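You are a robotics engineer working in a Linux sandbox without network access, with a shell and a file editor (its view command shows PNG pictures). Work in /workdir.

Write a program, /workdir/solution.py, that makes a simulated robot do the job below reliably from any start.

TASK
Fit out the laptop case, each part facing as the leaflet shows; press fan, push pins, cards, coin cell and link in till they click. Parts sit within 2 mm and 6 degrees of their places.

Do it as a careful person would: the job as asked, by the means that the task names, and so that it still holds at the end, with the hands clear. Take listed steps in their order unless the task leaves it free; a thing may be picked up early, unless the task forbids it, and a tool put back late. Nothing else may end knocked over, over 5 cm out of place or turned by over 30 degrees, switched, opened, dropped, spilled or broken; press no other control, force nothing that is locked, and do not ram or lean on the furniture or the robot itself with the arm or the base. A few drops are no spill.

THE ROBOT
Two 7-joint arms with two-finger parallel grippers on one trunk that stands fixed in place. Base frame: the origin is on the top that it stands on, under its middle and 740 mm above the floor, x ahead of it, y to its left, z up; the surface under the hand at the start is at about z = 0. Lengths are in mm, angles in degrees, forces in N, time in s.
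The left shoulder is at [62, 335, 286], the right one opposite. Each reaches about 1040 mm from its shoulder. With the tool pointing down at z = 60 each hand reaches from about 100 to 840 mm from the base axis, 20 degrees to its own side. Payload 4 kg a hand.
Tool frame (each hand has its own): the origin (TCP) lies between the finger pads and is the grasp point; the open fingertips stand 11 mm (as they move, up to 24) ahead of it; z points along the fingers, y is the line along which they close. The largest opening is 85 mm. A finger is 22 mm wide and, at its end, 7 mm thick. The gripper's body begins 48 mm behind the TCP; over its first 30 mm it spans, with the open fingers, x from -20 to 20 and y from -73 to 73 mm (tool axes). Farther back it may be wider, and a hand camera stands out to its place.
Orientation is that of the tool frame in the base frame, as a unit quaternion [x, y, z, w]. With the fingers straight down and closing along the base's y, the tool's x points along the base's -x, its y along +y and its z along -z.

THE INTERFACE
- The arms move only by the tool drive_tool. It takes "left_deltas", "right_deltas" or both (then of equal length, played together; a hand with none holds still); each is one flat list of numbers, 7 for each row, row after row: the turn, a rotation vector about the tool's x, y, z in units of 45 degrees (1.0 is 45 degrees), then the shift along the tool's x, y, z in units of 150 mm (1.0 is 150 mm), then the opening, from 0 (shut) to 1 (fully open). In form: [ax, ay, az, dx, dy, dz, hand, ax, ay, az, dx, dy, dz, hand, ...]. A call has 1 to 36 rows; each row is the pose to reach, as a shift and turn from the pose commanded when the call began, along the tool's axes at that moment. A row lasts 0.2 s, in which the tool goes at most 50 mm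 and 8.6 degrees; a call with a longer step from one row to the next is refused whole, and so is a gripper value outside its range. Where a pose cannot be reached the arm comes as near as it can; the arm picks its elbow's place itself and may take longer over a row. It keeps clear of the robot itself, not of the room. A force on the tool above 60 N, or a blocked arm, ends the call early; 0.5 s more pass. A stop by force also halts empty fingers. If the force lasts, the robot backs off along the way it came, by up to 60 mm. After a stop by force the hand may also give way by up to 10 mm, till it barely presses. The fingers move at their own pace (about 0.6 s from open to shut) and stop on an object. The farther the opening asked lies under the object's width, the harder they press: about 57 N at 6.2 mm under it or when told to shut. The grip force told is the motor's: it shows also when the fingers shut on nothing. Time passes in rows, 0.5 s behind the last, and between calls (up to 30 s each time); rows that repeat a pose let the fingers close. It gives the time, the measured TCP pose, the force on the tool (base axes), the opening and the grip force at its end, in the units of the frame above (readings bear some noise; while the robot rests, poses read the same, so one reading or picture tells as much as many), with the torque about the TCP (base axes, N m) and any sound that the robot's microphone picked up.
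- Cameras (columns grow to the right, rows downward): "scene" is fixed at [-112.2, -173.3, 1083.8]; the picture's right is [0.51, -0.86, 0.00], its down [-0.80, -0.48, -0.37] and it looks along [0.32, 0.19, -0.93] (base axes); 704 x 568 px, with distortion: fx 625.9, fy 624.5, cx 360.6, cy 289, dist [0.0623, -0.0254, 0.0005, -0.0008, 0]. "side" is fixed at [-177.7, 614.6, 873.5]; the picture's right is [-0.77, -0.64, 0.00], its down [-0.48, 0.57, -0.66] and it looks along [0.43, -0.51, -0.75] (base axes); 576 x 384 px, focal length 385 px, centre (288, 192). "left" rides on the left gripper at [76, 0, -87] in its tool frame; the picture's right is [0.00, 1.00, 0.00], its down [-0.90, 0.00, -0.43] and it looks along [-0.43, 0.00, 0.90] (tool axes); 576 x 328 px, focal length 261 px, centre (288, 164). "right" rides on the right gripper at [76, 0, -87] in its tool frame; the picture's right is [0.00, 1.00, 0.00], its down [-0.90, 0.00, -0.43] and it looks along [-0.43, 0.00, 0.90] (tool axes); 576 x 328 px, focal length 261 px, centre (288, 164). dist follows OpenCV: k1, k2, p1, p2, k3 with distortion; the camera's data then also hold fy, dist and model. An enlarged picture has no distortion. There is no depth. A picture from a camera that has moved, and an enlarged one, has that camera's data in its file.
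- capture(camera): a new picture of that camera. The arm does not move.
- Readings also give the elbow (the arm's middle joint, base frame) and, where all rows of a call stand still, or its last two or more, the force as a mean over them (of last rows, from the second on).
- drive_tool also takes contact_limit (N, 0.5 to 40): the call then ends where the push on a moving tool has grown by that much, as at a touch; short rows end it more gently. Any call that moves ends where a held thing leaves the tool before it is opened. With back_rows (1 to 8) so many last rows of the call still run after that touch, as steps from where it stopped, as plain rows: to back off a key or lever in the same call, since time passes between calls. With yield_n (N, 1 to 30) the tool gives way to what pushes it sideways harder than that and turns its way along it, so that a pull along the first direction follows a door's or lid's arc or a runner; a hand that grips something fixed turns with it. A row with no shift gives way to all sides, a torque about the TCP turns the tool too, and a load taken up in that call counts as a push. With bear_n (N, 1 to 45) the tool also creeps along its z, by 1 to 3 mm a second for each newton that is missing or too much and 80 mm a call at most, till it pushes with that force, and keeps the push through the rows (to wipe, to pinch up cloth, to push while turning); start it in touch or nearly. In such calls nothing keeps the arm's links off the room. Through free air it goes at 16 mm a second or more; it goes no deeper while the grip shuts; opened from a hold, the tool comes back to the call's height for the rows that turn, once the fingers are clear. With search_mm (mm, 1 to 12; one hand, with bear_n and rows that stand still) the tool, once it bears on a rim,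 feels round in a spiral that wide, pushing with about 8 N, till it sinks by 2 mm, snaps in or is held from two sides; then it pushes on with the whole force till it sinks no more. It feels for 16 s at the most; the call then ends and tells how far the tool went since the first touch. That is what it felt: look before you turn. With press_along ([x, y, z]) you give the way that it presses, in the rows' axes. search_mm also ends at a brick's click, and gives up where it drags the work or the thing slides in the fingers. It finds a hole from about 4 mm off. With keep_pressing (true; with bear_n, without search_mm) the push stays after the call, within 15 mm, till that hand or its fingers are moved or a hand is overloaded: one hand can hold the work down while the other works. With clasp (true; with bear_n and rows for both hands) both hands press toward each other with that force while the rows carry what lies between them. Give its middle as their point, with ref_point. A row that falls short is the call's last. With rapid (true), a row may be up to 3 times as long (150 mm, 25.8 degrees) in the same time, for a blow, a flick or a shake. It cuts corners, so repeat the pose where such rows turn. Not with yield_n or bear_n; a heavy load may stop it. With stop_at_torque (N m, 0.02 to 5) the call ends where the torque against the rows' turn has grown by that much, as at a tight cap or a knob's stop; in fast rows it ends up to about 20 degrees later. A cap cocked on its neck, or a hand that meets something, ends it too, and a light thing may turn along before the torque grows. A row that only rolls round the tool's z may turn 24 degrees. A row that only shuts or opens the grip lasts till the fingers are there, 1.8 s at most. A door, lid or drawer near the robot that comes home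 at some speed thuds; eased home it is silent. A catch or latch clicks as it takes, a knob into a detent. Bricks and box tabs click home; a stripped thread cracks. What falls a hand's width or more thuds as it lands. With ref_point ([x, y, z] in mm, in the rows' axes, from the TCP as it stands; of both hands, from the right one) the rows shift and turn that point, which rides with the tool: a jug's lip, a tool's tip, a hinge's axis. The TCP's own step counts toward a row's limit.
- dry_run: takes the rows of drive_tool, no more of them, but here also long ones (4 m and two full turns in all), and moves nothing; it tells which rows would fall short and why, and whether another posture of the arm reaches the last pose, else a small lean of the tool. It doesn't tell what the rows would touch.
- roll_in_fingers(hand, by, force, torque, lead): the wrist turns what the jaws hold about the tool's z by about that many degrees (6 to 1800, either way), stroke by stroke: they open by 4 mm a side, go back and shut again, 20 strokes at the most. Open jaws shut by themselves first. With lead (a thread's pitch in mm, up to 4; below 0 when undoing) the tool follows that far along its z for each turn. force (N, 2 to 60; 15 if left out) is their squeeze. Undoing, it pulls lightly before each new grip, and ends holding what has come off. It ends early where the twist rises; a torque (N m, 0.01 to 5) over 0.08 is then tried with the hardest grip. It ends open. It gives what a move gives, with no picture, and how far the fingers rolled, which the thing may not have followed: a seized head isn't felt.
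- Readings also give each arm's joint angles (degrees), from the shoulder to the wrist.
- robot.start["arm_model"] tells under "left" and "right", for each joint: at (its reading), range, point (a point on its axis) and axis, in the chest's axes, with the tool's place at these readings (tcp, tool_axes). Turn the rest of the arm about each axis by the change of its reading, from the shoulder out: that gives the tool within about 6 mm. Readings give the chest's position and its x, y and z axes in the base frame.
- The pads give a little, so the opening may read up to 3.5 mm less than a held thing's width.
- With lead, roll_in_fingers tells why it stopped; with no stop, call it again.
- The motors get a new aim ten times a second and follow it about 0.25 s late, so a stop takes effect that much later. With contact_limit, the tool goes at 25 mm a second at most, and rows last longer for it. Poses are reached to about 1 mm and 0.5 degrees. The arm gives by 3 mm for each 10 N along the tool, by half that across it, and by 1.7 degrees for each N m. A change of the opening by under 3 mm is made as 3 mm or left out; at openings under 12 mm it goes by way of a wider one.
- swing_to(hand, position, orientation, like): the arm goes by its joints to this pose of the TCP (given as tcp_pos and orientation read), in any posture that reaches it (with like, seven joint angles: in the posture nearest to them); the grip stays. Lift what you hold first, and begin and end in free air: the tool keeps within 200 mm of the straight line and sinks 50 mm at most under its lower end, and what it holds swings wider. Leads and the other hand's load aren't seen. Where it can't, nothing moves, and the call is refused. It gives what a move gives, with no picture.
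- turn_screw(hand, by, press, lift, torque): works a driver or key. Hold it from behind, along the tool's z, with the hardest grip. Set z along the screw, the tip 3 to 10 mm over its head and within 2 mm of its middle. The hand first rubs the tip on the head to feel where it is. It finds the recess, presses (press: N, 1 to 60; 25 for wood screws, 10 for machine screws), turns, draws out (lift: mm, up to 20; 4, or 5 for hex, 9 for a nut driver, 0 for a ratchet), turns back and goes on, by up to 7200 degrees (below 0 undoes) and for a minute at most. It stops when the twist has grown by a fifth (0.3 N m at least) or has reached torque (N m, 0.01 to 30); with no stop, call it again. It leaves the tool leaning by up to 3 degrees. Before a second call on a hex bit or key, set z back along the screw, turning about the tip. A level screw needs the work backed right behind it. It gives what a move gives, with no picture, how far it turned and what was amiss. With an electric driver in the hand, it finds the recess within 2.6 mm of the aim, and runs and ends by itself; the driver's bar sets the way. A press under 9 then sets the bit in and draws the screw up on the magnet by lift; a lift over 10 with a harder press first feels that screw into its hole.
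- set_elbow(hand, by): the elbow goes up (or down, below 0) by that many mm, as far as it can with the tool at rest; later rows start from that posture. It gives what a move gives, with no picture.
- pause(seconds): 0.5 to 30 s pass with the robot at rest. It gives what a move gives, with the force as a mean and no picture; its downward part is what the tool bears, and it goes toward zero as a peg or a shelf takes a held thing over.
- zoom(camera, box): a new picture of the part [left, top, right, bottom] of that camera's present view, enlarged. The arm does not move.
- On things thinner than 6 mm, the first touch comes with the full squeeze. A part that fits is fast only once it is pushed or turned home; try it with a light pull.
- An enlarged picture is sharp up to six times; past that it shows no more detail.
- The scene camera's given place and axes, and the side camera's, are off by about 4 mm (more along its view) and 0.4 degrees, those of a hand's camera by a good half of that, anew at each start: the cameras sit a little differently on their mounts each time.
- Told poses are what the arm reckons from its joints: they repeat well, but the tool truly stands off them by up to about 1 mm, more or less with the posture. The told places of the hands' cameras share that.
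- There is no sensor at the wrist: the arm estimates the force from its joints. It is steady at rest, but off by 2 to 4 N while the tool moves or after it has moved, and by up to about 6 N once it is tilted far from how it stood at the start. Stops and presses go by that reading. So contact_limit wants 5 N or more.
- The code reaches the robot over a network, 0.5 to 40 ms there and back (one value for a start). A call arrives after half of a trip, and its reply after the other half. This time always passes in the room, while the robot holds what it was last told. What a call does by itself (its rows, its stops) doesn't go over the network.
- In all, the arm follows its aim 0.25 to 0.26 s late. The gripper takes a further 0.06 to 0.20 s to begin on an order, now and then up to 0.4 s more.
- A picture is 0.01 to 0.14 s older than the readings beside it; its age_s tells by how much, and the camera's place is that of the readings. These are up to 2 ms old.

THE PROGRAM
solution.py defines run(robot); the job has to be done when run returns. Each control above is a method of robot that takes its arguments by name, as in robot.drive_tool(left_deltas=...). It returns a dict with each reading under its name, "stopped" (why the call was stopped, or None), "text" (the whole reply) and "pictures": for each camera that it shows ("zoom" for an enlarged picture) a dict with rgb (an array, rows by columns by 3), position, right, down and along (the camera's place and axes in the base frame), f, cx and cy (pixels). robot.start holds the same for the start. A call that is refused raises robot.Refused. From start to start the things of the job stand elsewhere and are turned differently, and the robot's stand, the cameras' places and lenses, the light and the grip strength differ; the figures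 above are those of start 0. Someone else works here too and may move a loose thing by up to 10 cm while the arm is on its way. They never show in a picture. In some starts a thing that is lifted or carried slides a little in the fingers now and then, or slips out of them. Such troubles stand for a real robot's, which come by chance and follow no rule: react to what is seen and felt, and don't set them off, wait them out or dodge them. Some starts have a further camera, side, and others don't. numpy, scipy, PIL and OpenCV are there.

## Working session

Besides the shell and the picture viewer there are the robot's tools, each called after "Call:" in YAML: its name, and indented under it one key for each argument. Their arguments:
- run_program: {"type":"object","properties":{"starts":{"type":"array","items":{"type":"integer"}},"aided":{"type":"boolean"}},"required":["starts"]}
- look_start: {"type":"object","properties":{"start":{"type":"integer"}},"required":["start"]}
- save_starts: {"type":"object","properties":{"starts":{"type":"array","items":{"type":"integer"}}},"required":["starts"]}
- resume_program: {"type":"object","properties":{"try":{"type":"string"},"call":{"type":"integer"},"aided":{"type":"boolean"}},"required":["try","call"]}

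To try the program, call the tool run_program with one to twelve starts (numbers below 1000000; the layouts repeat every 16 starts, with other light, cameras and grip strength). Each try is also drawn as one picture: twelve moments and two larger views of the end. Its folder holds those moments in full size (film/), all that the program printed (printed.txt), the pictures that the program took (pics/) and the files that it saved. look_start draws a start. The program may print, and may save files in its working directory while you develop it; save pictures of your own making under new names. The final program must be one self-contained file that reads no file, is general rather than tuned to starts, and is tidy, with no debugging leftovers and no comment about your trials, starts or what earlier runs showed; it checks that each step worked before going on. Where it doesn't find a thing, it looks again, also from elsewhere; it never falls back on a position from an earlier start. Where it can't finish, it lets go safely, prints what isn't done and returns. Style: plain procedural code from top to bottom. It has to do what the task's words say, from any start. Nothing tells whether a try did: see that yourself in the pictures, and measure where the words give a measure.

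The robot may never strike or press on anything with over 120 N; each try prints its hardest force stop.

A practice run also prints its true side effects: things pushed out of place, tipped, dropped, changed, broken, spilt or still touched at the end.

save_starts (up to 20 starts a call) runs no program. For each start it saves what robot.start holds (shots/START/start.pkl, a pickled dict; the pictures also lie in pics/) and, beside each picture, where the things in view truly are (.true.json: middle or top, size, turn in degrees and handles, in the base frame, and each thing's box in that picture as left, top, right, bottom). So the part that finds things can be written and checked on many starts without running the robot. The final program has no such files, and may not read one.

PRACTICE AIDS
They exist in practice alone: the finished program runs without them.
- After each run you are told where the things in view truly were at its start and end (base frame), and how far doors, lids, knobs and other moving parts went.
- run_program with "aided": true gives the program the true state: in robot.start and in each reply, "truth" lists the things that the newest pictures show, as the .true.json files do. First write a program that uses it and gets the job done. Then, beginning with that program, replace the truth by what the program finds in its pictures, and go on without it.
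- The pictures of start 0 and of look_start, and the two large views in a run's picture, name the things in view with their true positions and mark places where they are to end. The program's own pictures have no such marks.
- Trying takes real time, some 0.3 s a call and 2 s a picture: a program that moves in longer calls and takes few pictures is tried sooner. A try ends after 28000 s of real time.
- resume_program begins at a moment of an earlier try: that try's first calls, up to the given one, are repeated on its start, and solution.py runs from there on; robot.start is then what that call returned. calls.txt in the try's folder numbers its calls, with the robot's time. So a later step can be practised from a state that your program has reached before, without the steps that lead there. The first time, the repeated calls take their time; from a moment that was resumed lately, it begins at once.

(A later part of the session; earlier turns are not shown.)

```bash
cd /workdir && cat src/f_plan.py
```

```text
# ---------------------------------------------------------------- choosing a grip

# The leaflet's steps: the part, its seat in the case and whether it is pressed.
STEPS = [('speaker', (-134, -65, 11), False), ('speaker', (134, -65, 11), False),
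         ('hinge', (-122, 88.5, 11), False), ('hinge', (122, 88.5, 11), False),
         ('port', (125, 29, 12.7), False), ('touchpad', (0, -65, 11), False), ('fan', (-124.05, 19, 11), True),
         ('sink', (-58, 61, 17), False), ('pin', (-58, 84, 19), True), ('pin', (-58, 38, 19), True),
         ('memory', (18, 75, 15.3), True), ('memory', (18, 29, 15.3), True), ('coin', (-62, -5, 15.5), True),
         ('storage', (8, -11, 15.3), True), ('link', (96, 9, 16.5), True), ('radio', (118, 40.2, 16.4), True),
         ('battery', (0, -65, 14.3), False)]

# Where a part may be held on its way to the seat: what the hold costs, the closing line's angle from the part's y,
# the width, the place of the fingertips, how much higher they may stay, and how far the hold may slide along the part.
HOLDS = dict(speaker=[(0, 90, 21.9, (0, 0, 2), 4.2, 12)],
             hinge=[(0, 90, 39.7, (0, 5, 0), 1.1, 0), (0.8, 0, 18.7, (0, 4, 1), 2.5, 0)],
             port=[(0, 90, 44, (0, 0, -1), 1.7, 24)],
             touchpad=[(0, 0, 40, (0, 0, -1), 1.7, 24)],
             fan=[(0, 0, 52, (0, 0, 2), 4, 12), (0.8, 90, 52, (0, 0, 2), 4, 12)],
             sink=[(0, 0, 10, (-28, 0, 1.5), 2, 0), (0.8, 0, 15.8, (-55, 0, -3), 3, 0)],
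             memory=[(0, 0, 30, (0, 0, -1), 1.7, 20), (0.8, 90, 68, (0, 0, -1), 1.7, 6)],
             coin=[(0.8 * n, axis, 19.8, (0, 0, -1.6), 2.2, 4) for n, axis in enumerate((0, 90, 45, 135))],
             storage=[(0, 0, 22, (0, 0, -1), 1.7, 24), (0.8, 90, 80.1, (0, 0, -1), 1.7, 0)],
             link=[(0, 0, 13.9, (0, 0, -0.2), 2, 12), (0.8, 90, 44, (0, 0, -0.2), 2, 0)],
             radio=[(0, 90, 22.1, (0, 0, -0.9), 1.6, 6), (0.8, 0, 30, (0, 0, -0.9), 1.6, 6)],
             battery=[(0, 0, 53.6, (0, 0, 1), 2.5, 30)])
TILTS = (0, 8, -8, 15, -15, 22, -22, 30, -30, 36, -36, 43, -43)
OPEN_BY = 8.0
LET_GO = 3.0


def home(k):
    name, place, _ = STEPS[k]
    return shift(*place) @ ry(-90 * (name == 'pin'))


def corner_at(corner, yaw, tilt, width):
    """The tool's pose that puts the fingertips' lower corner at this point."""
    return shift(*corner) @ pointing(yaw, tilt) @ shift(np.copysign(11, tilt), 0, -tip_z(width))


def grips(name, T):
    """The usual ways to hold a part that lies at T. grip is the tool's pose in the part's frame;
    a grip that is not true serves only to lay the part down elsewhere."""
    found = pin_grips(T) if name == 'pin' else []
    for n, (cost, axis, width, place, spare, play) in enumerate(HOLDS.get(name, []) if lean(T) < 40 else []):
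        for slide, tilt, flip in product({play * share for share in (-1, -0.5, -0.25, 0, 0.25, 0.5, 1)}, TILTS, (0, 180)):
            a, depth = np.radians(abs(tilt) + 0.01), spare + 0.6
            back = np.copysign(min(22 * np.cos(a), depth / np.tan(a)) - depth * np.tan(a), tilt) / 2
            back *= 0.3 if name == 'coin' and tilt else 1
            G = shift(*place) @ rz(axis) @ shift(slide, 0, 0) @ rz(flip) @ corner_at((-back, 0, 0), 0, tilt, width)
            found.append(dict(cost=cost + abs(tilt) / 8 + abs(slide) / 5, grip=G, width=width, spare=spare, true=True, kind=(n, round(slide / 16))))
    return found


def ranked(ways):
    """The best ways first; a kind that has failed costs more."""
    return sorted((dict(way, cost=way['cost'] + 4 * S['missed'].count(way['kind'])) for way in ways), key=lambda way: way['cost'])


def closing_frames(name, T):
    """Frames at a part's middle, given in its own frame, along whose y the fingers may close: along one of
    its axes, or level and square to its edges. Each comes with a cost."""
    axes = apply(frame(T[:3, :3]), np.r_[np.eye(3), unit(np.array([(1, 1, 0), (1, -1, 0)]))[:2 * (name == 'coin')]])
    lines = [axis for axis in axes if abs(axis[2]) < 0.55] + [unit(np.cross(axis, (0, 0, 1))) for axis in axes if abs(axis[2]) < 0.9]
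    for n, y in enumerate(lines):
        x, skew = unit(np.cross(y, (0, 0, 1))), 90 - climb(np.abs(axes @ y).max())
        if skew < 35 and all(abs(y @ other) < 0.998 for other in lines[:n]):
            yield frame(T[:3, :3].T @ np.c_[x, y, np.cross(x, y)], middle_of(name)), skew / 5 + abs(climb(y[2])) / 6


def flanks(name, F):
    """A grid of x and z in a frame, and how far a part stands out there to either side along y."""
    P = apply(inv(F), SHAPES[name]['points'])
    z, x = np.mgrid[P[:, 2].max() + 1:P[:, 2].min() - 3:-0.4, P[:, 0].min() - 22:P[:, 0].max() + 22]
    enter, leave = crossings(SHAPES[name], *(apply(F, np.c_[x.ravel(), np.full(x.size, y), z.ravel()]) for y in (-150, 150)))
    return x, z, [np.float32(np.where(enter < leave, 300 * out - 150, -999).max(1).reshape(x.shape)) for out in (1 - enter, leave)]


def free_grips(name, T):
    """For a part that lies awkwardly: every grip whose width stays the same when the fingers are a little off.
    It costs the more, the smaller and the farther out the hold is, and the less the hand can turn the part upright with it."""
    up, aside = np.mgrid[30:-0.1:-0.4, -30:31]
    for F, cost in closing_frames(name, T) if name != 'pin' else []:
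        x, z, sides = flanks(name, F)
        for tilt in (0.01, 15, -15, 28, -28, 36, -36, 45, -45, 55, -55):
            at = apply(inv(corner_at((0, 0, 0), 0, tilt, 20)), np.dstack([aside, 0 * up, up]))
            pad = np.maximum.accumulate(((np.abs(at[..., 0]) < 11.1) & (at[..., 2] < tip_z(20) + 0.1))[::-1])[::-1]
            near, far = (cv2.dilate(side, np.uint8(pad), anchor=(30, len(pad) - 1)) for side in sides)
            area, moment = (cv2.filter2D(0.4 * weight * (sides[0] > -999), -1, np.float32(pad), anchor=(30, len(pad) - 1)) for weight in (1, x))
            change = np.maximum(*(cv2.morphologyEx(side, cv2.MORPH_GRADIENT, np.ones((3, 5))) for side in (near, far)))
            steady = (change < 0.5) & (near + far > 3.8) & (near + far < 78)
            for c, (yaw, sign) in product(range(2, x.shape[1], 5), ((0, 1), (180, -1))):
                for first, end in np.flatnonzero(np.diff(np.r_[0, steady[:, c], 0])).reshape(-1, 2):
                    r = min(end - 1, first + 9)
                    if r > first + 1:
                        width, lever = float(near[r, c] + far[r, c]), moment[r, c] / area[r, c]
                        G = F @ corner_at((x[r, c], (far[r, c] - near[r, c]) / 2, z[r, c]), yaw, sign * tilt, width)
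                        left = min((left for left, _ in put_poses(name, resting(name), G, width)), default=180) if lean(T) > 30 else 0
                        price = cost + abs(tilt) / 8 + abs(lever) / 6 + 12 / area[r, c] + 0.4 * (first + 9 - r) + toppling(left)
                        yield dict(cost=price + 2, grip=G, width=width, spare=0.4 * (r - first) - 0.4, true=False,
                                   kind=(round(width / 3), round(lever / 14), cost > 0.5 and abs((T @ F)[2, 1]) > 0.05))


def pin_grips(T):
    """A lying pin is taken nearly square to the fingers with its shaft standing out past their side, so that the hand
    can turn over and set it in; else by its head, its shaft or its ends, to be laid where there is room for that.
    One that stands on its shaft is taken from above, and one that stands on its head aslant, to be laid down."""
    def way(cost, G, width, spare, kind, true=False):
        return dict(cost=cost, grip=G, width=width, spare=spare, true=true, kind=kind)

    def over(tilt, z, width):
        return corner_at((-np.copysign(11 - abs(tilt) / 4, tilt), 0, z), 0, tilt, width)

    if T[2, 0] >= 0.6:
        return [way(0, ry(90) @ rz(yaw) @ over(0, 2, 11), 11, 2.8, yaw % 180 // 60, True) for yaw in range(0, 360, 30)]
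    if T[2, 0] <= -0.6:
        return [way(abs(abs(tilt) - 45) / 10 + 2 * (width < 11), ry(-90) @ rz(yaw) @ corner_at((-tilt / 45, 0, z), 0, tilt, width),
                    width, spare, (width, yaw % 180 // 60))
                for yaw, tilt, (width, z, spare) in product(range(0, 360, 30), (45, -45, 35, -35, 55, -55), ((11, -7.5, 2), (4.1, 0.6, 1.2)))]
    found = [way(0, corner_at((20.3, 0, -5.2), 0, -10, 11), 11, 1.2, 'square', True)]
    for tilt, flip, slide in product(TILTS, (0, 180), (0, 7, -7)):
        cost = 0.1 + abs(tilt) / 8 + abs(slide) / 8
        found.append(way(cost, shift(4 + slide, 0, 0) @ rz(flip) @ over(tilt, -5, 11), 11, 2.8, ('head', slide)))
        found.append(way(cost + 2, shift(1.1, slide, 0) @ rz(flip + 90) @ over(tilt, -3, 13.8), 13.8, 1.8, ('ends', slide)))
    for tilt, flip in product((0.01, 8), (0, 180)):
        G = shift(-1 - tilt / 8, 0, -2.4) @ rz(flip) @ corner_at((0, 0, 0), 0, tilt if flip else -tilt, 4.1)
        found.append(way(2.5 + tilt / 8, G, 4.1, 1.7, 'shaft'))
    return found


def seat_poses(k, G):
    """The poses in the case's frame at which a part held so is let in. A pin leans a little to keep the hand's body off the case."""
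    name, place, _ = STEPS[k]
    if name != 'pin':
        return [home(k)]
    slant = max(21 + climb(G[0, 2]), 0)
    return [shift(*place) @ rz(yaw) @ shift(0, 0, -4.5) @ ry(slant - 90) @ shift(4.5, 0, 0) for yaw in range(0, 360, 15)]


def finger_points(width, spread):
    """Points on the fingers' ends, in the tool's frame, while they open by so much from this width."""
    ends = [(x, 0) for x in np.linspace(-11.4, 11.4, 13)] + [(x, -z) for x in (-11.4, 11.4) for z in (2.5, 5, 9)]
    return np.array([(x, side * (w / 2 + y), tip_z(w) + z) for x, z in ends for side in (-1, 1)
                     for w, y in ((width, 0.3), (width, 2), (width, 4.2), (width, 6.6), (min(width + spread, 85), 7))])


def headroom(T, width, spread, things, most=9.0):
    """How far the tool has to stay above this pose for the fingers to keep off these things."""
    points = apply(T, finger_points(width, spread))
    near = [(shape, pose) for shape, pose in things if distances(shape, pose, points.mean(0)[None])[0] < width / 2 + 30]
    for rise in np.arange(0, most, 0.3):
        if all(distances(shape, pose, points + (0, 0, rise)).min() > 0.05 for shape, pose in near):
            return rise
    return np.inf


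def load_of(name, G):
    """The corners of a box around a held part, in the tool's frame."""
    points = SHAPES[name]['points']
    return apply(inv(G), list(product(*np.c_[points.min(0), points.max(0)])))


def workable(hand, T, width, load=NOTHING, room=0.0):
    """Whether the hand can work at this pose and come to it from above."""
    return reachable(hand, (T, raised(T, 45)), width, load, room)


def ground_under(thing, points):
    """How high the ground is under points beside a part. A part on its pad has the tray around it."""
    low = lowest(thing['name'], thing['T'])
    if low > 10 or within_case(thing['T']):
        return np.full(len(points), min(low, TRAY))
    levels, spots = [], points * (1, 1, 0) + (0, 0, 3)
    for view in thing['views']:
        covered = [hidden(shape, T, spots + (*offset, 0), view['T'][:3, 3]) for offset in circle(0, 0, 1.3, 4)
                   for shape, T in ((SHAPES[thing['name']], raised(thing['T'], 1)), view['blockers'][0])]
        levels.append(np.where(np.any(covered, axis=0), np.inf, floor_level(view, project(view, spots)[None])[0]))
    levels = np.min(levels + [np.full(len(points), np.inf)], axis=0)
    return np.where((levels > low + 3) & (levels < np.inf), levels, low)


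def pick_rise(thing, way, spread):
    """How far a grip has to be raised to keep the fingers off all else. What the part rests on may be touched,
    so the case counts as lying no higher than the part's lowest point allows."""
    name, T = thing['name'], thing['T']
    points = apply(T @ way['grip'], finger_points(way['width'], spread))
    rise = max((ground_under(thing, points) - points[:, 2]).max(), 0)
    others = [(SHAPES[other['name']], other['T']) for other in S['things']
              if other['score'] > 0.55 and norm(other['T'][:2, 3] - T[:2, 3]) > 9]
    sunk = max(distances(SHAPES['case'], S['case'], apply(T, SHAPES[name]['points'])).min(), -1.5)
    others += [(shape, raised(S['case'] @ U, min(sunk, 0))) for shape, U in in_case()]
    return rise + headroom(raised(T @ way['grip'], rise), way['width'], spread, others, way['spare'] - rise)


def stretch(hand, T):
    """A small cost for working near either end of the arm's reach."""
    return ((norm(apply(T, (0, 0, -310)) - shoulder(hand)) - 480) / 250) ** 4


def looked_from(thing, hand, pose):
    """Whether the last close look at a part was taken by this hand, from above about this pose."""
    if not thing['looks'] or thing['looks'][-1][0] != hand:
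        return False
    d = gap(thing['looks'][-1][1], pose)
    return norm(d[:3]) < 32 and norm(d[3:]) < 25


def lifts(thing, way):
    """The hands that can take a part with this grip, each with the grip as it then is. Where there is little room,
    the fingers open less. A grip that needs one more look costs the more, the more looks there have been."""
    pose = thing['T'] @ way['grip']
    costs = {hand: way['cost'] + stretch(hand, pose) + min(len(thing['looks']), 3) * (not looked_from(thing, hand, pose))
             for hand in SIDE if workable(hand, pose, way['width'] + OPEN_BY)}
    for spread in (OPEN_BY, LET_GO + 0.5) if costs else ():
        rise = pick_rise(thing, way, spread)
        if rise < np.inf:
            return [dict(way, hand=hand, rise=rise, spread=spread, grip=inv(thing['T']) @ raised(pose, rise),
                         cost=cost + rise + (OPEN_BY - spread) / 2) for hand, cost in costs.items()]
    return []


def way_in(k, hand, G, width, source):
    """The best pose at the seat for a part held so, for a hand that comes from a pose: (cost, pose in the case's frame)."""
    found, before = [(np.inf, None)], posture(hand, source) if source is not None else None
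    for seat in seat_poses(k, G):
        T = S['case'] @ seat @ G
        if workable(hand, T, width, load_of(STEPS[k][0], G)):
            far = 0 if before is None else sweep(before, posture(hand, T)) / 200
            cramped = 1 - workable(hand, T, width, room=15)
            rise = headroom(seat @ G, width, LET_GO, in_case(), 6)
            found.append((rise / 2 + max(rise - 3, 0) + stretch(hand, T) + far + cramped, seat))
    return min(found, key=lambda way: way[0])


def direct_plan(k, thing):
    """The best way for one hand to take a part to its seat, or None."""
    best = dict(cost=12)
    for way in ranked(grips(thing['name'], thing['T'])):
        if way['cost'] >= best['cost'] - 0.6:
            break
        for lift in lifts(thing, way) if way['true'] else []:
            extra, seat = way_in(k, lift['hand'], lift['grip'], lift['width'], thing['T'] @ lift['grip'])
            if lift['cost'] + extra < best['cost']:
                best = dict(lift, cost=lift['cost'] + extra, seat=seat)
    return best if 'seat' in best else None


def detour(spots, source):
    """What the way from a point to the case costs by way of these spots. Behind the robot's stand there is little room."""
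    return norm(spots - S['case'][:3, 3], axis=1) + 0.6 * norm(spots - source, axis=1) + 5 * np.maximum(60 - spots[:, 0], 0)


def free_spots(radius, source):
    """Places on the bare mat with this much room around them, those on the shortest way from a point to the case first."""
    x, y = np.meshgrid(np.arange(*S['bench'][:, 0], 4), np.arange(*S['bench'][:, 1], 4))
    P = np.stack([x, y, 0 * x], -1)
    bare = cv2.medianBlur(np.uint8(np.any([floor_level(view, project(view, P)) == 0 for view in S['views']], axis=0)), 5)
    for thing in S['things']:
        bare[norm(P[..., :2] - thing['T'][:2, 3], axis=-1) < norm(SHAPES[thing['name']]['points'], axis=1).max()] = 0
    room = cv2.distanceTransform(np.pad(bare, 1), cv2.DIST_L2, 5)[1:-1, 1:-1] * 4
    spots = P[::6, ::6][room[::6, ::6] > radius]
    return spots[np.argsort(detour(spots, source))]


def resting(name):
    """How a part lies on the mat the right way up."""
    stance = stances(name)[0][0]
    return stance @ ry(4.5) @ shift(0, 0, -1.2) if name == 'sink' else stance


def put_poses(name, rest, G, width):
    """The tool's poses that lay a part held so on the mat, the truest first, each with the lean that the part is left with.
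    Where the hand cannot turn far enough, the part is stood on an edge, so that it falls into its rest.
    A pin that was taken standing is let go with its shaft still a little raised."""
    if name == 'pin':
        rest = rest @ ry(np.clip(climb(G[0, 2]) - 20, 0, 20)) @ rx(np.degrees(np.arctan2(-G[1, 2], -G[2, 2])))
    T, points = rest @ G, apply(inv(G), SHAPES[name]['points'])
    x, y, z = T[2, :3]
    roll, tilt = 30 * np.sign(y) * (abs(y) > 0.65), heading((-z, x)) * (abs(y) < 0.9)
    fingers = finger_points(width, OPEN_BY + 2)
    for most in sorted({min(abs(tilt), limit) for limit in range(36, 90, 6)}, reverse=True):
        up = T[:3, :3] @ apply(ry(-np.copysign(most, tilt)) @ rx(roll), (0, 0, -1))
        U = frame(turn(unit(np.cross(up, (0, 0, 1))), 90 - climb(up[2]))) @ T
        foot = points[apply(U, points)[:, 2].argmin()]
        U = shift(*apply(T, foot) - apply(U, foot)) @ U
        U = raised(U, 0.3 - apply(U, np.r_[fingers, points])[:, 2].min())
        if bottom(hand_balls(U)[:len(HAND_BALLS)]) > 14:
            yield 90 - climb(up[2]), U


def toppling(left):
    """What it costs to let a part go with this much lean; from about 80 degrees on it may fall the wrong way."""
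    return left / 20 + np.clip(left - 55, 0, 25) / 2 + 8 * (left > 80)


def staging_plan(k, ways_up, source):
    """A way to lay a part, held in one of these ways, on the mat where it can be taken anew for its seat, or None."""
    name = STEPS[k][0]
    stance, radius = resting(name), norm(SHAPES[name]['points'], axis=1).max()
    onward = ((way, hand) for way in sorted(grips(name, stance), key=lambda way: way['cost']) for hand in SIDE if way['true'])
    onward = list(islice(((way, hand) for way, hand in onward if way_in(k, hand, way['grip'], way['width'], None)[0] < np.inf), 32))
    for room, spot in product((30, 0), free_spots(radius + 30, source) if ways_up else []):
        found = []
        for yaw in range(0, 360, 45):
            rest = shift(*spot) @ rz(yaw) @ stance
            later = next((way['cost'] + stretch(hand, rest @ way['grip']) for way, hand in onward if stretch(hand, rest @ way['grip']) < 0.4
                          and workable(hand, rest @ way['grip'], way['width'] + OPEN_BY, room=room)), None)
            for lift in ways_up if later is not None else []:
                for left, T in islice(put_poses(name, rest, lift['grip'], lift['width']), 1 + (room == 0)):
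                    if workable(lift['hand'], T, lift['width'], load_of(name, lift['grip']), room):
                        found.append(dict(lift, cost=10 + lift['cost'] + later + stretch(lift['hand'], T) + toppling(left), rest=rest, left=left))
        if found:
            return min(found, key=lambda plan: plan['cost'])
    return None


def plan_for(k, thing):
    """How to take a part: straight to its seat if one grip serves, else to the mat. None if no grip does.
    The more grips have failed, the sooner it goes by way of the mat."""
    name, T, direct = thing['name'], thing['T'], direct_plan(k, thing)
    if direct and direct['cost'] < 12 - 3 * sum(kind != 'press' for kind in S['missed']):
        return direct
    ways_up = (lift for way in ranked([*grips(name, T), *free_grips(name, T)]) for lift in lifts(thing, way))
    ways_up = sorted(islice(ways_up, 16), key=lambda lift: lift['cost'])
    return staging_plan(k, [lift for lift in ways_up if lift['cost'] < ways_up[0]['cost'] + 6], T[:3, 3]) or direct


def tidied(name, T):
    """Of the poses that look the same, the one nearest to the case's turn; a pin's is the one with its y level."""
    if name == 'pin':
        y = unit(np.cross((0, 0, 1), T[:3, 0])) if abs(T[2, 0]) < 0.999 else T[:3, 1]
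        return frame(np.c_[T[:3, 0], y, np.cross(T[:3, 0], y)], T[:3, 3])
    period = ALIKE_AFTER.get(name, 360)
    return T @ rz(-period * round(heading((inv(S['case']) @ T)[:, 0]) / period))
```

```bash
cd /workdir && cat src/g_look.py
```

```text
# ---------------------------------------------------------------- looking about

def vantage(point, height, jitter=0.0, thrift=0.0):
    """A hand and a pose from which its camera sees a point from above, clear of the fingers.
    The nearer hand is taken; a parked one counts as farther by thrift."""
    hands = sorted(SIDE, key=lambda hand: norm(point[:2] - shoulder(hand)[:2]) + thrift * S['idle'][hand])
    asides = np.vstack([(0, 0)] + [circle(0, 0, height * r, 8) for r in (0.14, 0.28, 0.44)]) + S['random'].normal(0, jitter, 2)
    for aside in asides:
        eye = np.array([*(point[:2] + aside), height])
        z = unit(point - eye)
        for hand in hands:
            for yaw in (0, 180, 90, -90):
                x = unit(np.cross(z, apply(rz(yaw), (1, 0, 0))))
                T = frame(np.c_[x, np.cross(z, x), z], eye) @ rx(-13) @ inv(CAMERA)
                if reachable(hand, [T], 85, room=15):
                    return hand, T
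    raise Failed('there is nowhere to look from')


def overview(hand, T):
    travel(hand, T)
    if opening(hand) < 80:
        set_fingers(hand, 85)
    return dict(zoom(hand, (288, 100), 165), pose=T)


def calibrate(hand):
    """Finds how the camera truly sits on the hand, from how it sees its own fingers."""
    S['fix'][hand], errors, tips = np.eye(4), [], shift(0, 0, 12)
    starts = [shift(0.8 * u, y, 0.6 * u) for u in np.arange(-8, 9, 2) for y in np.arange(-8, 9, 2)]
    for width in (50, 42, 34, 26, 38, 46, 30, 20):
        set_fingers(hand, width)
        pads = model(finger_solids(opening(hand))[:4])
        pads['edges'] = pads['edges'][pads['edges'][:, [2, 5]].max(1) > tip_z(opening(hand)) - 30]
        view = dict(look(hand, apply(tool(hand), pads['points']), 8), blockers=[])
        fits = [fit(pads, view['tool'] @ start, [view], (3, 3, 4, 0.3, 0.3, 0.4), 1.5, view['tool']) for start in starts]
        T, shares = max(fits, key=lambda result: result[1][0])
        if shares[0] > 0.68:
            errors.append(gap(view['tool'] @ tips, T @ tips))
            starts = [inv(view['tool']) @ T]
        if len(errors) == 5:
            break
    if not errors:
        raise Failed(f'the {hand} camera does not show its fingers')
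    S['fix'][hand] = inv(CAMERA) @ tips @ inv(nudge(np.median(errors, axis=0))) @ inv(tips) @ CAMERA
    set_fingers(hand, 85)


def survey(jitter=0.0):
    """Takes pictures of the whole bench from above."""
    low, high = S['bench']
    places = [vantage(np.array([*(low + (high - low) * (u, v)), 0]), 500, jitter) for v in (0.81, 0.5, 0.19) for u in (0.2, 0.5, 0.8)]
    return [overview(hand, T) for hand, T in sorted(places, key=lambda place: place[0])]


def set_up():
    """Parks both arms, checks the cameras and finds the case, the bench around it and the leaflet."""
    for hand in SIDE:
        move(hand, raised(aim(hand), max(400 - tool(hand)[2, 3], 0)))
    for hand in sorted(SIDE, key=lambda hand: -SIDE[hand] * tool(hand)[1, 3]):
        swing(hand, parking(hand), posture(hand, parking(hand)))
    set_bench(S['bench'])
    for y in (150, -150):
        hand, T = vantage(np.array([290.0, y, 0]), 600)
        travel(hand, T)
        calibrate(hand)
        S['views'].append(zoom(hand, (288, 164), 288))
        pixels = S['views'][-1]['rgb'][:200].reshape(-1, 3)
        S['white'][hand] = np.median(pixels[pixels.min(1) > np.percentile(pixels.min(1), 88)], axis=0)
    share, S['case'] = find_case(S['views'])
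    if share < 0.6:
        S['views'] = survey()
        share, S['case'] = find_case(S['views'])
    if share < 0.6:
        raise Failed('the case was not found')
    set_bench(S['case'][:2, 3] + np.array([(-390, -650), (410, 650)]))
    S['leaflet'] = find_leaflet(S['views'])[1]
    S['views'] = survey()
    S['leaflet'] = find_leaflet(S['views'])[1]
    for name in sorted({step[0] for step in STEPS}, key=lambda name: -size_of(name)):
        seek(name, S['views'], False)


def missing(name):
    return sum(step[0] == name and k not in S['placed'] for k, step in enumerate(STEPS))


def over_case(points):
    return (np.abs(apply(inv(S['case']), points)[..., :2]) < (174, 120)).all(-1)


def within_case(T):
    return over_case(T[:3, 3])


def unclaimed(name, T, case_too):
    """Whether a pose is on the bench and clear of the parts that are known already, and of the case unless that is searched too."""
    if (np.abs(T[:2, 3] - S['bench'].mean(0)) > np.ptp(S['bench'], axis=0) / 2 - 10).any() or (within_case(T) and not case_too):
        return False
    if any(STEPS[k][0] == name and norm((S['case'] @ U)[:2, 3] - T[:2, 3]) < 8 for k, U in S['placed'].items()):
        return False
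    return all(distances(SHAPES[thing['name']], thing['T'], np.array([[*T[:2, 3], thing['T'][2, 3] + 1]]))[0] > 3
               for thing in S['things'] if thing['name'] == name or (thing['score'] > 0.6 and not case_too))


def seek(name, views, lost):
    """Notes the likeliest places of the parts of this name that are still unknown, and a few more where the part is
    small or was lost. A lost one may lie aslant, or in the case."""
    wanted = missing(name) - sum(thing['name'] == name and thing['score'] > 0.6 for thing in S['things'])
    found = sightings(name, views, lambda T: unclaimed(name, T, lost), lost)
    for score, T, view in found[:max(wanted + 3 * (lost or size_of(name) < 25), 0)]:
        score *= 0.7 ** sum(other == name and norm(T[:2, 3] - place) < 10 for other, place in S['doubted'])
        if score > (0.25 if lost else 0.4):
            note(name, T, score, [view], lost)


def note(name, T, score, views=(), fallen=True):
    """Notes where a part lies, the pictures that show it there, and whether it may have fallen."""
    eye = views[-1]['T'] if views else raised(T, 200)
    S['things'].append(dict(name=name, T=tidied(name, T), score=score, views=views, eye=eye, looks=[], fallen=fallen))


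def forget(thing):
    S['things'] = [other for other in S['things'] if other is not thing]


def all_known(name):
    """Whether as many parts of this name are known for sure as are still to be fitted."""
    return sum(thing['name'] == name and thing['score'] > 0.8 for thing in S['things']) >= missing(name)


def search(name, point):
    """Looks for a lost part wherever something has changed since the earlier pictures, beginning near a point.
    Only the newest picture of the case tells what has changed in it."""
    def remoteness(old):
        return norm(ground(old, (288, 164), 0)[:2] - point[:2]) - 1000 * (old is S['before'] and over_case(point))

    def likely():
        return sum(thing['name'] == name and thing['score'] > 0.5 for thing in S['things'])

    S['things'] = [thing for thing in S['things'] if thing['name'] != name or thing['score'] > 0.6]
    known = likely()
    for old in sorted(S['views'] + [S['before']], key=remoteness):
        view = overview(old['hand'], old['pose'])
        view['changed'] = changes(old, view) * np.float32((old is S['before']) | ~over_case(ground(view, PIXELS, 12)))
        seek(name, [view], True)
        if likely() > known:
            return


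def two_views(hand, pose, points, width):
    """Two close pictures of these points from well apart, with the tool turned as in this pose."""
    def serves(T):
        camera = dict(T=T @ CAMERA, f=261.4, c=np.array([288, 164]))
        apart = unit(camera['T'][:3, 3] - middle) @ unit((last @ CAMERA)[:3, 3] - middle) < np.cos(np.radians(13))
        return (apart and (np.abs(project(camera, middle) - (288, 130)) < (200, 105)).all()
                and not hidden(model(finger_solids(wide)), T, middle[None], camera['T'][:3, 3])[0] and reachable(hand, (T, last), wide)
                and room_for(hand, arm_balls(hand, posture(hand, T), 85)) > 6)

    last, middle, wide = raised(pose, 45), points.mean(0), min(width + 36, 85)
    asides = [(-65, 0, 75), (-30, 55, 75), (-30, -55, 75), (-45, 0, 95), (0, 55, 60), (0, -55, 60), (45, 0, 60), (-35, 0, 45),
               (0, 40, 45), (0, -40, 45), (70, 0, 100), (0, 0, 130)]
    firsts = (shift(*apply(rz(heading(pose[:, 1]) + 90), aside)) @ pose for aside in asides)
    first = next(filter(serves, firsts), None)
    if first is None:
        S['barred'].append((hand, pose))
        raise Failed('there is no second view')
    travel(hand, first)
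    set_fingers(hand, wide)
    views = [look(hand, points, 22)]
    if move(hand, last):
        raise Failed('stopped while looking')
    return views + [look(hand, points, 22)]


def best_fit(name, starts, views, enough):
    """The likeliest of a part's fits from these starts, which end at the first that is likely enough: (likeness, pose).
    A loose part lies on top, so only the fingers may hide its edges."""
    best, views = (0.0, np.eye(4)), [dict(view, blockers=view['blockers'][:1]) for view in views]
    for start in starts:
        T, shares = fit(SHAPES[name], start, views, looseness(name, (4, 4, 4), 6), 1.8)
        best = max(best, (likeness(name, T, views, shares), T), key=lambda result: result[0])
        if best[0] > enough:
            break
    return best


def contest(name, score, T, views):
    """Where a fit is not beyond doubt, tries the part slid along its sides, since its pattern may repeat,
    and turned about its middle, until nothing is likelier: (likeness, pose)."""
    middle, half = middle_of(name), np.ptp(SHAPES[name]['points'], axis=0) / 2
    angles = () if name in ALIKE_AFTER else (90, 180, 270) if name == 'fan' else (180,)
    turns = [shift(*middle + (*aside, 0)) @ rz(angle) @ shift(*-middle) for angle in angles for aside in [(0, 0), *circle(0, 0, 3, 4)]]
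    slides = [shift(*np.eye(3)[axis] * way * by) for axis in (0, 1) for by in np.arange(4, min(half[axis], 37), 4) for way in (-1, 1)]
    for moves, enough, lead in ((slides, 0.9, 0.08), (turns, 0.8, 0.01)):
        if score < enough and name != 'pin':
            rival = best_fit(name, [T @ one for one in moves], views, enough)
            if rival[0] > score + lead:
                return contest(name, *rival, views)
    return score, T


def jogged(name, score, T, views):
    """Tries a fallen part a little aside, askew and turned over, until nothing is likelier: (likeness, pose)."""
    middle = shift(*middle_of(name))
    jogs = [nudge(step * by) for step in np.diag((3, 3, 3, 12, 12, 12)) for by in (-2, -1, 1, 2)] + [rx(180), ry(180), rz(180)]
    rival = best_fit(name, [T @ middle @ jog @ inv(middle) for jog in jogs], views, 0.8)
    return jogged(name, *rival, views) if rival[0] > score + 0.02 else (score, T)


def locate_pin(T, views):
    """Fits a pin that lies near T to two close pictures, to each by itself, since they may differ by a millimetre: (likeness, pose)."""
    found = []
    for start in [T] + pose_matches('pin', T[:3, 3], views):
        fits = [fit(SHAPES['pin'], start, [view], looseness('pin', (1, 1, 1), 6), 1.2) for view in views]
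        found.append((np.mean([likeness('pin', U, [view], shares) for (U, shares), view in zip(fits, views)]), fits[-1][0]))
    score, T = max(found, key=lambda result: result[0])
    return score, fit(SHAPES['pin'], T, views, looseness('pin', (2, 2, 2), 4), 1.2)[0]


def locate(thing, views):
    """Fits a part to two close pictures, trying it level first and, if it has fallen, at last turned every way: (likeness, pose)."""
    def starts(slant):
        for (guess, view), way in product(guesses, range(0, 360 if slant else 1, 45 if slant > 10 else 90)):
            axis = apply(rz(heading(guess[:, 0]) + way), (1, 0, 0))
            aslant = frame(turn(axis, slant) @ guess[:3, :3], guess[:3, 3])
            yield from [aslant] + [slid(aslant, view, z - lowest(name, aslant)) for z in (0, TRAY, PAD, 19)]

    name, T = thing['name'], thing['T']
    if name == 'pin':
        return locate_pin(T, views)
    outline = apply(T, SHAPES[name]['points'])[:, :2]
    found = matches(name, views[1], (outline.min(0) - 20, outline.max(0) + 20), 12, np.clip(size_of(name) / 45, 0.45, 2.5), 1)
    guesses, best = [(T, dict(T=thing['eye']))] + [(U, views[1]) for _, U in found], (0.0, T)
    for slant in (0, 7, 15, 24, 35):
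        best = max(best, contest(name, *best_fit(name, starts(slant), views, 0.8), views), key=lambda result: result[0])
        if best[0] > 0.68 or best[0] < 0.15:
            break
    if thing['fallen'] and best[0] < 0.68:
        rivals = [best_fit(name, [start], views, 1) for start in pose_matches(name, apply(T, middle_of(name)), views)]
        rivals = [best] + sorted(rivals, key=lambda result: -result[0])[:4]
        rival = max((jogged(name, *rival, views) for rival in rivals), key=lambda result: result[0])
        best = contest(name, *rival, views) if rival[0] > best[0] + 0.1 * (best[0] > 0.5) else best
    return best


def possible(name, T, score):
    """Whether a loose part can lie so: it is not sunk into the case or another part, and is not itself a fitted part.
    Bits of other things pass for a pin or for a part's back, so one that lies over any of them has to be beyond doubt."""
    if name == 'pin' or tumbled(name, T):
        sure, sink_in = (0.75, 2.2) if name == 'pin' else (0.58, 0)
        core = apply(T, [middle_of(name)]) - (0, 0, sink_in if score > sure else 25)
        others = [(SHAPES[thing['name']], thing['T']) for thing in S['things'] if thing['name'] != name and thing['score'] > 0.6]
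        return not any(hidden(shape, pose, core, core[0] + (0, 0, 60))[0] for shape, pose in scenery() + others)
    T = inv(S['case']) @ T
    points = apply(T, np.r_[SHAPES[name]['points'], middles(SHAPES[name])])
    if ((np.abs(points[:, :2]) < (156, 103)).all(1) & (points[:, 2] < FLOOR - 3.5)).any():
        return False
    return not any(distances(SHAPES[STEPS[k][0]], U, points).min() < -3
                   or (STEPS[k][0] == name and overlap(name, T, name, U) > 0.3 and T[2, 3] < U[2, 3] + 2.5) for k, U in S['placed'].items())


def fit_neighbours(thing):
    """Fits the parts that lie next to a part to its close pictures too, since the fingers have to pass between them."""
    shape, T = dict(SHAPES[thing['name']]), thing['T']
    views = [dict(view, blockers=view['blockers'][:1] + [(shape, T)]) for view in thing['views']]
    for other in [other for other in S['things'] if other is not thing and other['score'] > 0.55]:
        name, U = other['name'], other['T']
        if distances(shape, T, apply(U, edge_points(SHAPES[name], np.array([0, 0, 3000.0]), 2)[0])).min() < 16:
            levels = [slid(U, dict(T=other['eye']), z - lowest(name, U)) for z in (0, TRAY, PAD)]
            starts = [shift(*aside, 0) @ one @ rz(yaw) for one in levels for aside in [(0, 0), *circle(0, 0, 5, 6)] for yaw in (0, 9, -9)]
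            fits = [fit(SHAPES[name], start, views, looseness(name, (4, 4, 4), 3), 1.8) for start in [U] + starts]
            U, shares = max(fits, key=lambda result: result[1].sum())
            other['T'] = U if shares.min() > 0.6 else other['T']


def examine(thing, hand, pose, width):
    """Looks closely at a part, from above the pose at which it is to be taken. If one that was plain to see is gone, looks around."""
    name = thing['name']
    views = two_views(hand, pose, apply(thing['T'], SHAPES[name]['points']), width)
    score, T = locate(thing, views)
    if score < 0.5 or not possible(name, T, score):
        forget(thing)
        S['doubted'].append((name, thing['T'][:2, 3]))
        if thing['score'] > 0.7 and not all_known(name):
            search(name, thing['T'][:3, 3])
        return
    T = tidied(name, fit(SHAPES[name], T, views, looseness(name, (3, 3, 3), 6), 0.6)[0])
    if name == 'pin' and T[2, 0] < -0.94:
        T = fit(SHAPES[name], shift(*T[:3, 3]) @ ry(90), views, (3, 3, 3, 0.01, 0.01, 0.01), 1.2)[0]
    elif np.sin(np.radians(lean(T))) * size_of(name) < 3 and T[2, 2] > 0:
        T = shift(*T[:3, 3]) @ rz(heading(T[:, 0]))
    over = lowest(name, T) - max(z for z in (-np.inf, 0, TRAY, PAD) if z < lowest(name, T))
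    if 0.6 < over < 3 and not within_case(T):
        T = slid(T, views[1], 0.6 - over)
    thing.update(T=T, score=1 + score, views=views, eye=views[1]['T'], looks=thing['looks'] + [(hand, pose)])
    S['things'] = [other for other in S['things'] if other is thing or overlap(name, T, other['name'], other['T']) < 0.1
                   or other['score'] > (thing['score'] if other['name'] == name else 0.55 if thing['fallen'] else 0.75)]
    fit_neighbours(thing)
```

```bash
cd /workdir && cat src/h_job.py src/i_run.py
```

```text
# ---------------------------------------------------------------- handling the parts

PROUD = 1.3
SQUEEZE = dict(port=4.2, pin=6.0)


def offsets(k, T):
    """How far a part at this pose in the case's frame is from its seat: sideways, upward and in its lean."""
    name, points = STEPS[k][0], SHAPES[STEPS[k][0]]['points']
    moves = apply(T, points) - apply(home(k), points)
    sideways = norm(moves.mean(0)[:2]) if name in ('pin', 'coin') else norm(moves[:, :2], axis=1).max()
    return sideways, moves[:, 2].mean(), lean(T @ inv(home(k)))


def in_seat(k, T):
    """Whether a part at this pose in the case's frame needs no more than a push."""
    sideways, high, slant = offsets(k, T)
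    return high < 4 and (sideways < 2.5 and slant < 18 if STEPS[k][0] == 'pin' else sideways < 1.8 and slant < 10)


def above(point):
    """A hand and a pose from which two close pictures of a point can be taken."""
    for tilt, yaw, hand in product(TILTS, range(0, 360, 45), SIDE):
        pose = shift(*point) @ pointing(yaw, tilt) @ shift(0, 0, -24)
        if workable(hand, pose, 50):
            return hand, pose
    return None


def choose(k):
    """Finds a part for this step and looks at it until there is a plan that has been seen from close by.
    What lies in the case is taken first. There is no plan for a part that lies in its seat already,
    unless pressing it has just failed."""
    name = STEPS[k][0]
    for _ in range(12):
        things = [thing for thing in S['things'] if thing['name'] == name and thing['score'] > 0.8 * all_known(name)]
        things.sort(key=lambda thing: -thing['score'] - (thing['score'] > 0.4) * within_case(thing['T']))
        if not things:
            views = survey(40)
            for lost in (False, True):
                seek(name, views, lost)
            continue
        thing, plan = things[0], plan_for(k, things[0])
        if thing['looks'] and in_seat(k, inv(S['case']) @ thing['T']) and not (plan and S['missed'][-1:] == ['press']):
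            return thing, None
        if plan:
            hand, pose = plan['hand'], thing['T'] @ plan['grip']
            if looked_from(thing, hand, pose) and reachable(hand, (aim(hand), pose), plan['width']):
                return thing, plan
            examine(thing, hand, pose, plan['width'])
        elif len(thing['looks']) < 2 and above(thing['T'][:3, 3]):
            examine(thing, *above(thing['T'][:3, 3]), 40)
        else:
            forget(thing)
            S['doubted'].append((name, thing['T'][:2, 3]))
    raise Failed(f'no {name} was found within reach')


def lower(hand, T):
    """Goes down to a pose unless something is touched first. Tells by how much it fell short."""
    before = force(hand)[2]
    for limit in (7, 8.5, 10):
        if not move(hand, T, step=2.5, contact_limit=limit) or force(hand)[2] - before > 3 or tool(hand)[2, 3] < T[2, 3] + 0.5:
            break
    return tool(hand)[2, 3] - T[2, 3]


def pick(thing, plan):
    """Takes a part up and notes how it is held. Where the fingers have little room, they go down till they touch;
    a grip that has failed before is taken deeper."""
    name, hand, width, pose = thing['name'], plan['hand'], plan['width'], thing['T'] @ plan['grip']
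    thing['looks'] = []
    S['missed'].append(plan['kind'])
    if move(hand, raised(pose, 13), width + plan['spread'], step=15):
        raise Failed('stopped above the part')
    deeper = max(min(plan['rise'], 0.9), 0.9 * (plan['spare'] < 1.2)) + 1.5 * (S['missed'].count(plan['kind']) > 1)
    if lower(hand, raised(pose, -deeper)) - deeper > max(plan['spare'] - plan['rise'], 1.2):
        raise Failed('the fingers met something')
    set_fingers(hand, width - SQUEEZE.get(name, 2.5 if plan['true'] else 4.5))
    if not holding(hand) or abs(opening(hand) - width) > (2 if plan['true'] else 4):
        set_fingers(hand, width + plan['spread'])
        raise Failed('the grip did not take')
    G = plan['grip'].copy()
    G[:3, 3] += G[:3, :3] @ (gap(pose, tool(hand))[:3] * (1, 0, 1))
    forget(thing)
    S['load'] = dict(plan, name=name, grip=G, width=opening(hand), cost=0, source=thing['T'])
    if move(hand, raised(aim(hand), 16), step=6) or not holding(hand):
        raise Failed('the part was not lifted')
    S['missed'].pop()


def in_hand(name, G, view):
    """The tool's pose in the held part's frame, as the picture shows it."""
    across = np.abs(G[:3, 1]) > 0.7
    spread = (*np.where(across, 0.3, (1.0, 1.0, 0.5)), *np.where(across, 2.5, (0.7, 0.7, 8 if name == 'coin' else 0.7)))
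    view, best = dict(view, blockers=view['blockers'][:1]), (0.0, None)
    for n, (a, x) in enumerate(product((0, 9, -9), (0, 3, -3, 6, -6, 10, -10))):
        start = view['tool'] @ shift(x, 0, 20) @ ry(a) @ shift(0, 0, -20) @ inv(G)
        T, shares = fit(SHAPES[name], start, [view], spread, 1.5)
        best = max(best, (shares[0] - 0.1 * (n > 0), T), key=lambda result: result[0])
        if best[0] > 0.72:
            break
    if best[0] < 0.35:
        raise Failed('the part does not show in the hand')
    return inv(best[1]) @ view['tool']


def case_in(views):
    """Where the case stands as these pictures have it, sought ever wider. A clear answer also corrects its known place."""
    share, T = 0.0, S['case']
    for asides in ([(0, 0), *circle(0, 0, 1.25, 4)], circle(0, 0, 3, 8), circle(0, 0, 4.5, 12)):
        fits = [fit(SHAPES['case'], S['case'] @ shift(*aside, 0), views, (2, 2, 0.8, 0.1, 0.1, 0.3), 1.8, S['case']) for aside in asides]
        share, T = max([(share, T)] + [(shares.mean(), U) for U, shares in fits], key=lambda result: result[0])
        if share > 0.68:
            S['case'] = shift(*(T - S['case'])[:2, 3] / 2, 0) @ S['case']
            break
    return T


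def let_go(spread, back=0.0):
    """Opens the fingers by so much, draws them back along themselves if asked, and lifts the hand."""
    hand, width = S['load']['hand'], S['load']['width']
    S['load'] = None
    set_fingers(hand, width + spread)
    if back:
        move(hand, aim(hand) @ shift(0, 0, -back), step=4)
    move(hand, raised(aim(hand), 14), step=5)


def hovering(T):
    """The pose over a seat from which the held part is lined up; a pin stays higher, so that its hole shows."""
    return raised(T, 16 if S['load']['name'] == 'pin' else 11)


def line_up(k, seat):
    """Brings the held part over its seat by the picture. Gives the tool's pose at the seat."""
    name, hand = S['load']['name'], S['load']['hand']
    shape = SHAPES[name]
    for _ in range(4):
        if not holding(hand):
            raise Failed('the part slipped out')
        view = look(hand, np.r_[apply(tool(hand) @ inv(S['load']['grip']), shape['points']), apply(S['case'] @ seat, shape['points'])], 28)
        G = S['load']['grip'] = in_hand(name, S['load']['grip'], view)
        view['blockers'].append((shape, view['tool'] @ inv(G)))
        case = case_in([view])
        if name == 'pin':
            case = shift(*to_hole(apply(case, STEPS[k][1]), view)) @ case
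        goal = case @ seat @ G
        d = gap(tool(hand), hovering(goal))
        if not reachable(hand, (aim(hand), goal), S['load']['width']):
            raise Failed('the part cannot be lined up')
        if move(hand, hovering(goal), step=8):
            raise Failed('stopped above the seat')
        if norm(d[:3]) < 3 and norm(d[3:]) < 1.5:
            break
    return goal


def ease_in(hand, T):
    """Goes down in small steps and feels at rest after each, since the arm feels little while a level tool moves.
    Tells by how much it fell short."""
    move(hand, raised(T, 6), step=3)
    before = force(hand)[2]
    for height in (4.4, 3.2, 2.1, 1, 0):
        if move(hand, raised(T, height)) or force(hand)[2] - before > 5:
            break
    return tool(hand)[2, 3] - T[2, 3]


def set_in(k, seat):
    """Carries the held part to its seat, lines it up and lets it in. Where a pin misses its hole, it is tried all round."""
    load, pressed, is_pin = S['load'], STEPS[k][2], STEPS[k][0] == 'pin'
    hand = load['hand']
    travel(hand, hovering(S['case'] @ seat @ load['grip']), load_of(load['name'], load['grip']))
    for attempt, aside in enumerate([(0, 0), *circle(0, 0, 1.2, 6)] if is_pin else [(0, 0)] * 3):
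        goal = shift(*aside, 0) @ line_up(k, seat)
        rise = max(headroom(seat @ load['grip'], load['width'] - 1, 0, in_case()), PROUD * pressed)
        if rise > 6:
            raise Failed('the part has slid too far in the fingers')
        if is_pin:
            deep_enough = ease_in(hand, raised(goal, PROUD + 0.2)) < 2.7
        else:
            deep_enough = lower(hand, raised(goal, rise + 0.2)) < 1.8 + 0.5 * attempt
        if deep_enough:
            return let_go(LET_GO)
        move(hand, hovering(goal), step=8)
    raise Failed('the part did not go into its seat')


def lay_down(plan):
    """Lays the held part on the mat. Grips that failed where it lay before are then as good as any."""
    name, hand, G, width = (S['load'][key] for key in ('name', 'hand', 'grip', 'width'))
    left, T = min(put_poses(name, plan['rest'], G, width), key=lambda way: abs(way[0] - plan['left']), default=(0, None))
    if T is None:
        raise Failed('the part cannot be laid down')
    travel(hand, raised(T, 22), load_of(name, G))
    if not holding(hand):
        raise Failed('the part slipped out')
    lower(hand, T)
    let_go(OPEN_BY + 2, 12 * (left > 20))
    note(name, plan['rest'], 1)
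    S['missed'] = [kind for kind in S['missed'] if kind == 'press']


def press_pose(k, T):
    """A hand, and its pose in the case's frame, to press a part that lies at T in that frame: with the shut
    fingertips on its top, or for a pin with its head between them, so that they close the way it leans."""
    name, place, _ = STEPS[k]
    top, found = apply(home(k), SHAPES[name]['points'])[:, 2].max(), []
    width, depth, first = (11, 3.8, heading(T[:, 0]) + 90) if name == 'pin' else (0, 0, 0)
    for hand, turned, tilt in product(SIDE, range(0, 360, 30 if name == 'pin' else 45), (0,) if name == 'pin' else (0, 12, -12, 24, -24)):
        local = corner_at((place[0] - 11 * (tilt == 0), place[1], top - depth), 0, tilt, width)
        local = shift(*place) @ rz(first + turned) @ shift(*-np.array(place)) @ local
        pose = S['case'] @ local
        if workable(hand, pose, width) and headroom(local, width, OPEN_BY * (name == 'pin'), in_case()) < 0.5:
            askew = 4 * np.sin(np.radians(turned * (1 if name == 'pin' else 2))) ** 2
            found.append((stretch(hand, pose) + S['idle'][hand] + norm(gap(tool(hand), pose)[3:]) / 300 + askew + abs(tilt), hand, local))
    if not found:
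        raise Failed('no hand reaches the part to press it')
    return min(found, key=lambda way: way[0])[1:]


def check(k, hand, pose):
    """Looks at a seat. Gives the case's pose, and the part's pose in its frame or None if the part is not there."""
    name, seat = STEPS[k][0], S['case'] @ home(k)
    shape = SHAPES[name]
    views = two_views(hand, pose, apply(seat, shape['points']), 30)
    for view in views:
        view['blockers'].append((shape, seat))
    case = case_in(views)
    fits = [fit(shape, shift(*start) @ case @ home(k), views, looseness(name, (2, 2, 2), 5), 1.5)
            for start in [(0, 0, 0.6), (0, 0, 3), *level(circle(0, 0, 1.2, 4), 1.8)]]
    T, shares = max(fits, key=lambda result: result[1].sum())
    score, T = contest(name, likeness(name, T, views, shares), T, views)
    return case, inv(case) @ T if score > 0.45 else None


def push(hand, most):
    """Pushes down, harder step by step and easing off what pushes sideways, until there is a click."""
    start, eased = tool(hand)[:3, 3], aim(hand)
    for _ in range(14):
        load, slide = force(hand) - S['unloaded'], tool(hand)[:3, 3] - start
        if S['clicked'] or norm(load) > most - 2 or norm(slide[:2]) > 2.5 or slide[2] < -5:
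            break
        step = np.r_[0.1 * load[:2] - 0.5 * slide[:2], -0.3 * np.clip(most - norm(load), 4, 8)]
        if drive(hand, [shift(*step * part) @ aim(hand) for part in (0.5, 1, 1, 1)]):
            return
    move(hand, eased, step=4)


def press(name, hand, T, most):
    """Presses a part home. A pin is held by its head meanwhile, which sets it upright."""
    width = (11 + OPEN_BY) * (name == 'pin')
    move(hand, raised(T, 12), width)
    set_fingers(hand, width)
    S['unloaded'] = force(hand)
    lower(hand, raised(T, PROUD * (name == 'pin')))
    if name == 'pin':
        set_fingers(hand, 5)
    if name != 'pin' or holding(hand):
        push(hand, most)
    if name == 'pin':
        set_fingers(hand, width)
    move(hand, raised(T, 14), step=5)


def settle(k, T):
    """Makes sure that a part let in about at T is home, pressing it if it is to click. If it is not, it counts as loose
    again. One that sits flush but gives no click is taken out and set in anew once."""
    name, _, pressed = STEPS[k]
    hand, local = press_pose(k, T)
    for attempt in range(4):
        case, T = check(k, hand, S['case'] @ local)
        if T is None or not in_seat(k, T):
            break
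        sideways, high, slant = offsets(k, T)
        if sideways < 1.5 and high < 1.5 and slant < 4 and (not pressed or (attempt == 3 and 'press' in S['missed'])):
            return
        if attempt == 3:
            S['missed'].append('press')
        elif not (pressed and S['clicked']):
            press(name, hand, case @ local, 54 if pressed else 8)
        if pressed and S['clicked']:
            return
    if not (pressed and S['clicked']):
        note(name, S['case'] @ (home(k) if T is None else T), 1)
        raise Failed('the part is not home')


def put_away(k):
    """Lifts the hands, and lays on the mat what is still held."""
    for hand in SIDE:
        if tool(hand)[2, 3] < 52:
            move(hand, raised(aim(hand), 16), step=8)
    if S['load'] and holding(S['load']['hand']):
        plan = staging_plan(k, [S['load']], tool(S['load']['hand'])[:3, 3])
        if plan is None:
            raise Failed('there is nowhere to lay the part down')
        lay_down(plan)


def recover(k):
    """Clears up after a try that went wrong: frees the hands and looks for a part that was lost."""
    put_away(k)
    load, S['load'] = S['load'], None
    if load:
        point = (tool(load['hand']) @ inv(load['grip']))[:3, 3]
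        if norm(point[:2] - load['source'][:2, 3]) < 15:
            note(load['name'], load['source'], 2)
        else:
            search(load['name'], point)


def fit_part(k):
    """Does one of the leaflet's steps, by way of the mat if no one grip serves from where the part lies."""
    for _ in range(4):
        thing, plan = choose(k)
        if plan is None:
            forget(thing)
            return settle(k, inv(S['case']) @ thing['T'])
        pick(thing, plan)
        if 'seat' in plan:
            set_in(k, plan['seat'])
            return settle(k, plan['seat'])
        lay_down(plan)
    raise Failed('no grip serves')


# ---------------------------------------------------------------- the job

def tried(action, times):
    """Does something, over again if it fails. Tells whether it worked."""
    for _ in range(times):
        try:
            action()
            return True
        except Failed as failure:
            print('trying again:', failure)
    return False


def do_step(k, seated=False):
    """Fits one part, mending what goes wrong on the way; a part that is in already is first looked at."""
    def attempt():
        nonlocal seated
        if seated:
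            seated = False
            return settle(k, home(k))
        recover(k)
        fit_part(k)

    def picture_case():
        S['before'] = overview(*vantage(S['case'][:3, 3], 370, thrift=1000))

    S['placed'].pop(k, None)
    S.update(clicked=k in S['latched'], barred=[], missed=[], doubted=[])
    if not (tried(picture_case, 3) and tried(attempt, 10)):
        return False
    S['placed'][k] = home(k)
    if S['clicked']:
        S['latched'].add(k)
    return True


def astray():
    """The steps whose parts do not show in their seats in pictures of the whole case. The battery hides the touchpad."""
    doubtful = [k for k, step in enumerate(STEPS) if step[0] != 'touchpad']
    for x in (-80, 80):
        view = overview(*vantage(apply(S['case'], (x, 0, 15)), 290))
        case = case_in([view])
        for k in list(doubtful):
            name = STEPS[k][0]
            T, shares = fit(SHAPES[name], case @ home(k), [view], looseness(name, (2, 2, 0.3), 0.5), 1.5)
            score, T = contest(name, likeness(name, T, [view], shares), T, [view])
            if score > 0.48 and offsets(k, inv(case) @ T)[0] < 1.8:
                doubtful.remove(k)
    return doubtful


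def fit_out():
    """Goes through the leaflet and then looks the whole work over. Gives the steps that are not done."""
    if not tried(set_up, 3):
        return list(range(len(STEPS)))
    for k in range(len(STEPS)):
        if not do_step(k):
            tried(lambda: put_away(k), 3)
            return list(range(k, len(STEPS)))
    doubtful = []
    tried(lambda: doubtful.extend(astray()), 3)
    return [k for k in doubtful if not do_step(k, seated=True)]


def run(robot):
    wake(robot)
    undone = fit_out()
    for hand in SIDE:
        tried(lambda: S['idle'][hand] or park(hand), 2)
    silent = [k for k, (_, _, pressed) in enumerate(STEPS) if pressed and k not in S['latched'] and k not in undone]
    for k in undone:
        print(f'not done: part {k + 1}, the {STEPS[k][0]}')
    for k in silent:
        print(f'not sure: part {k + 1}, the {STEPS[k][0]}, shows in its place, but no click was heard')
    if not undone and not silent:
        print('all parts are in')
```

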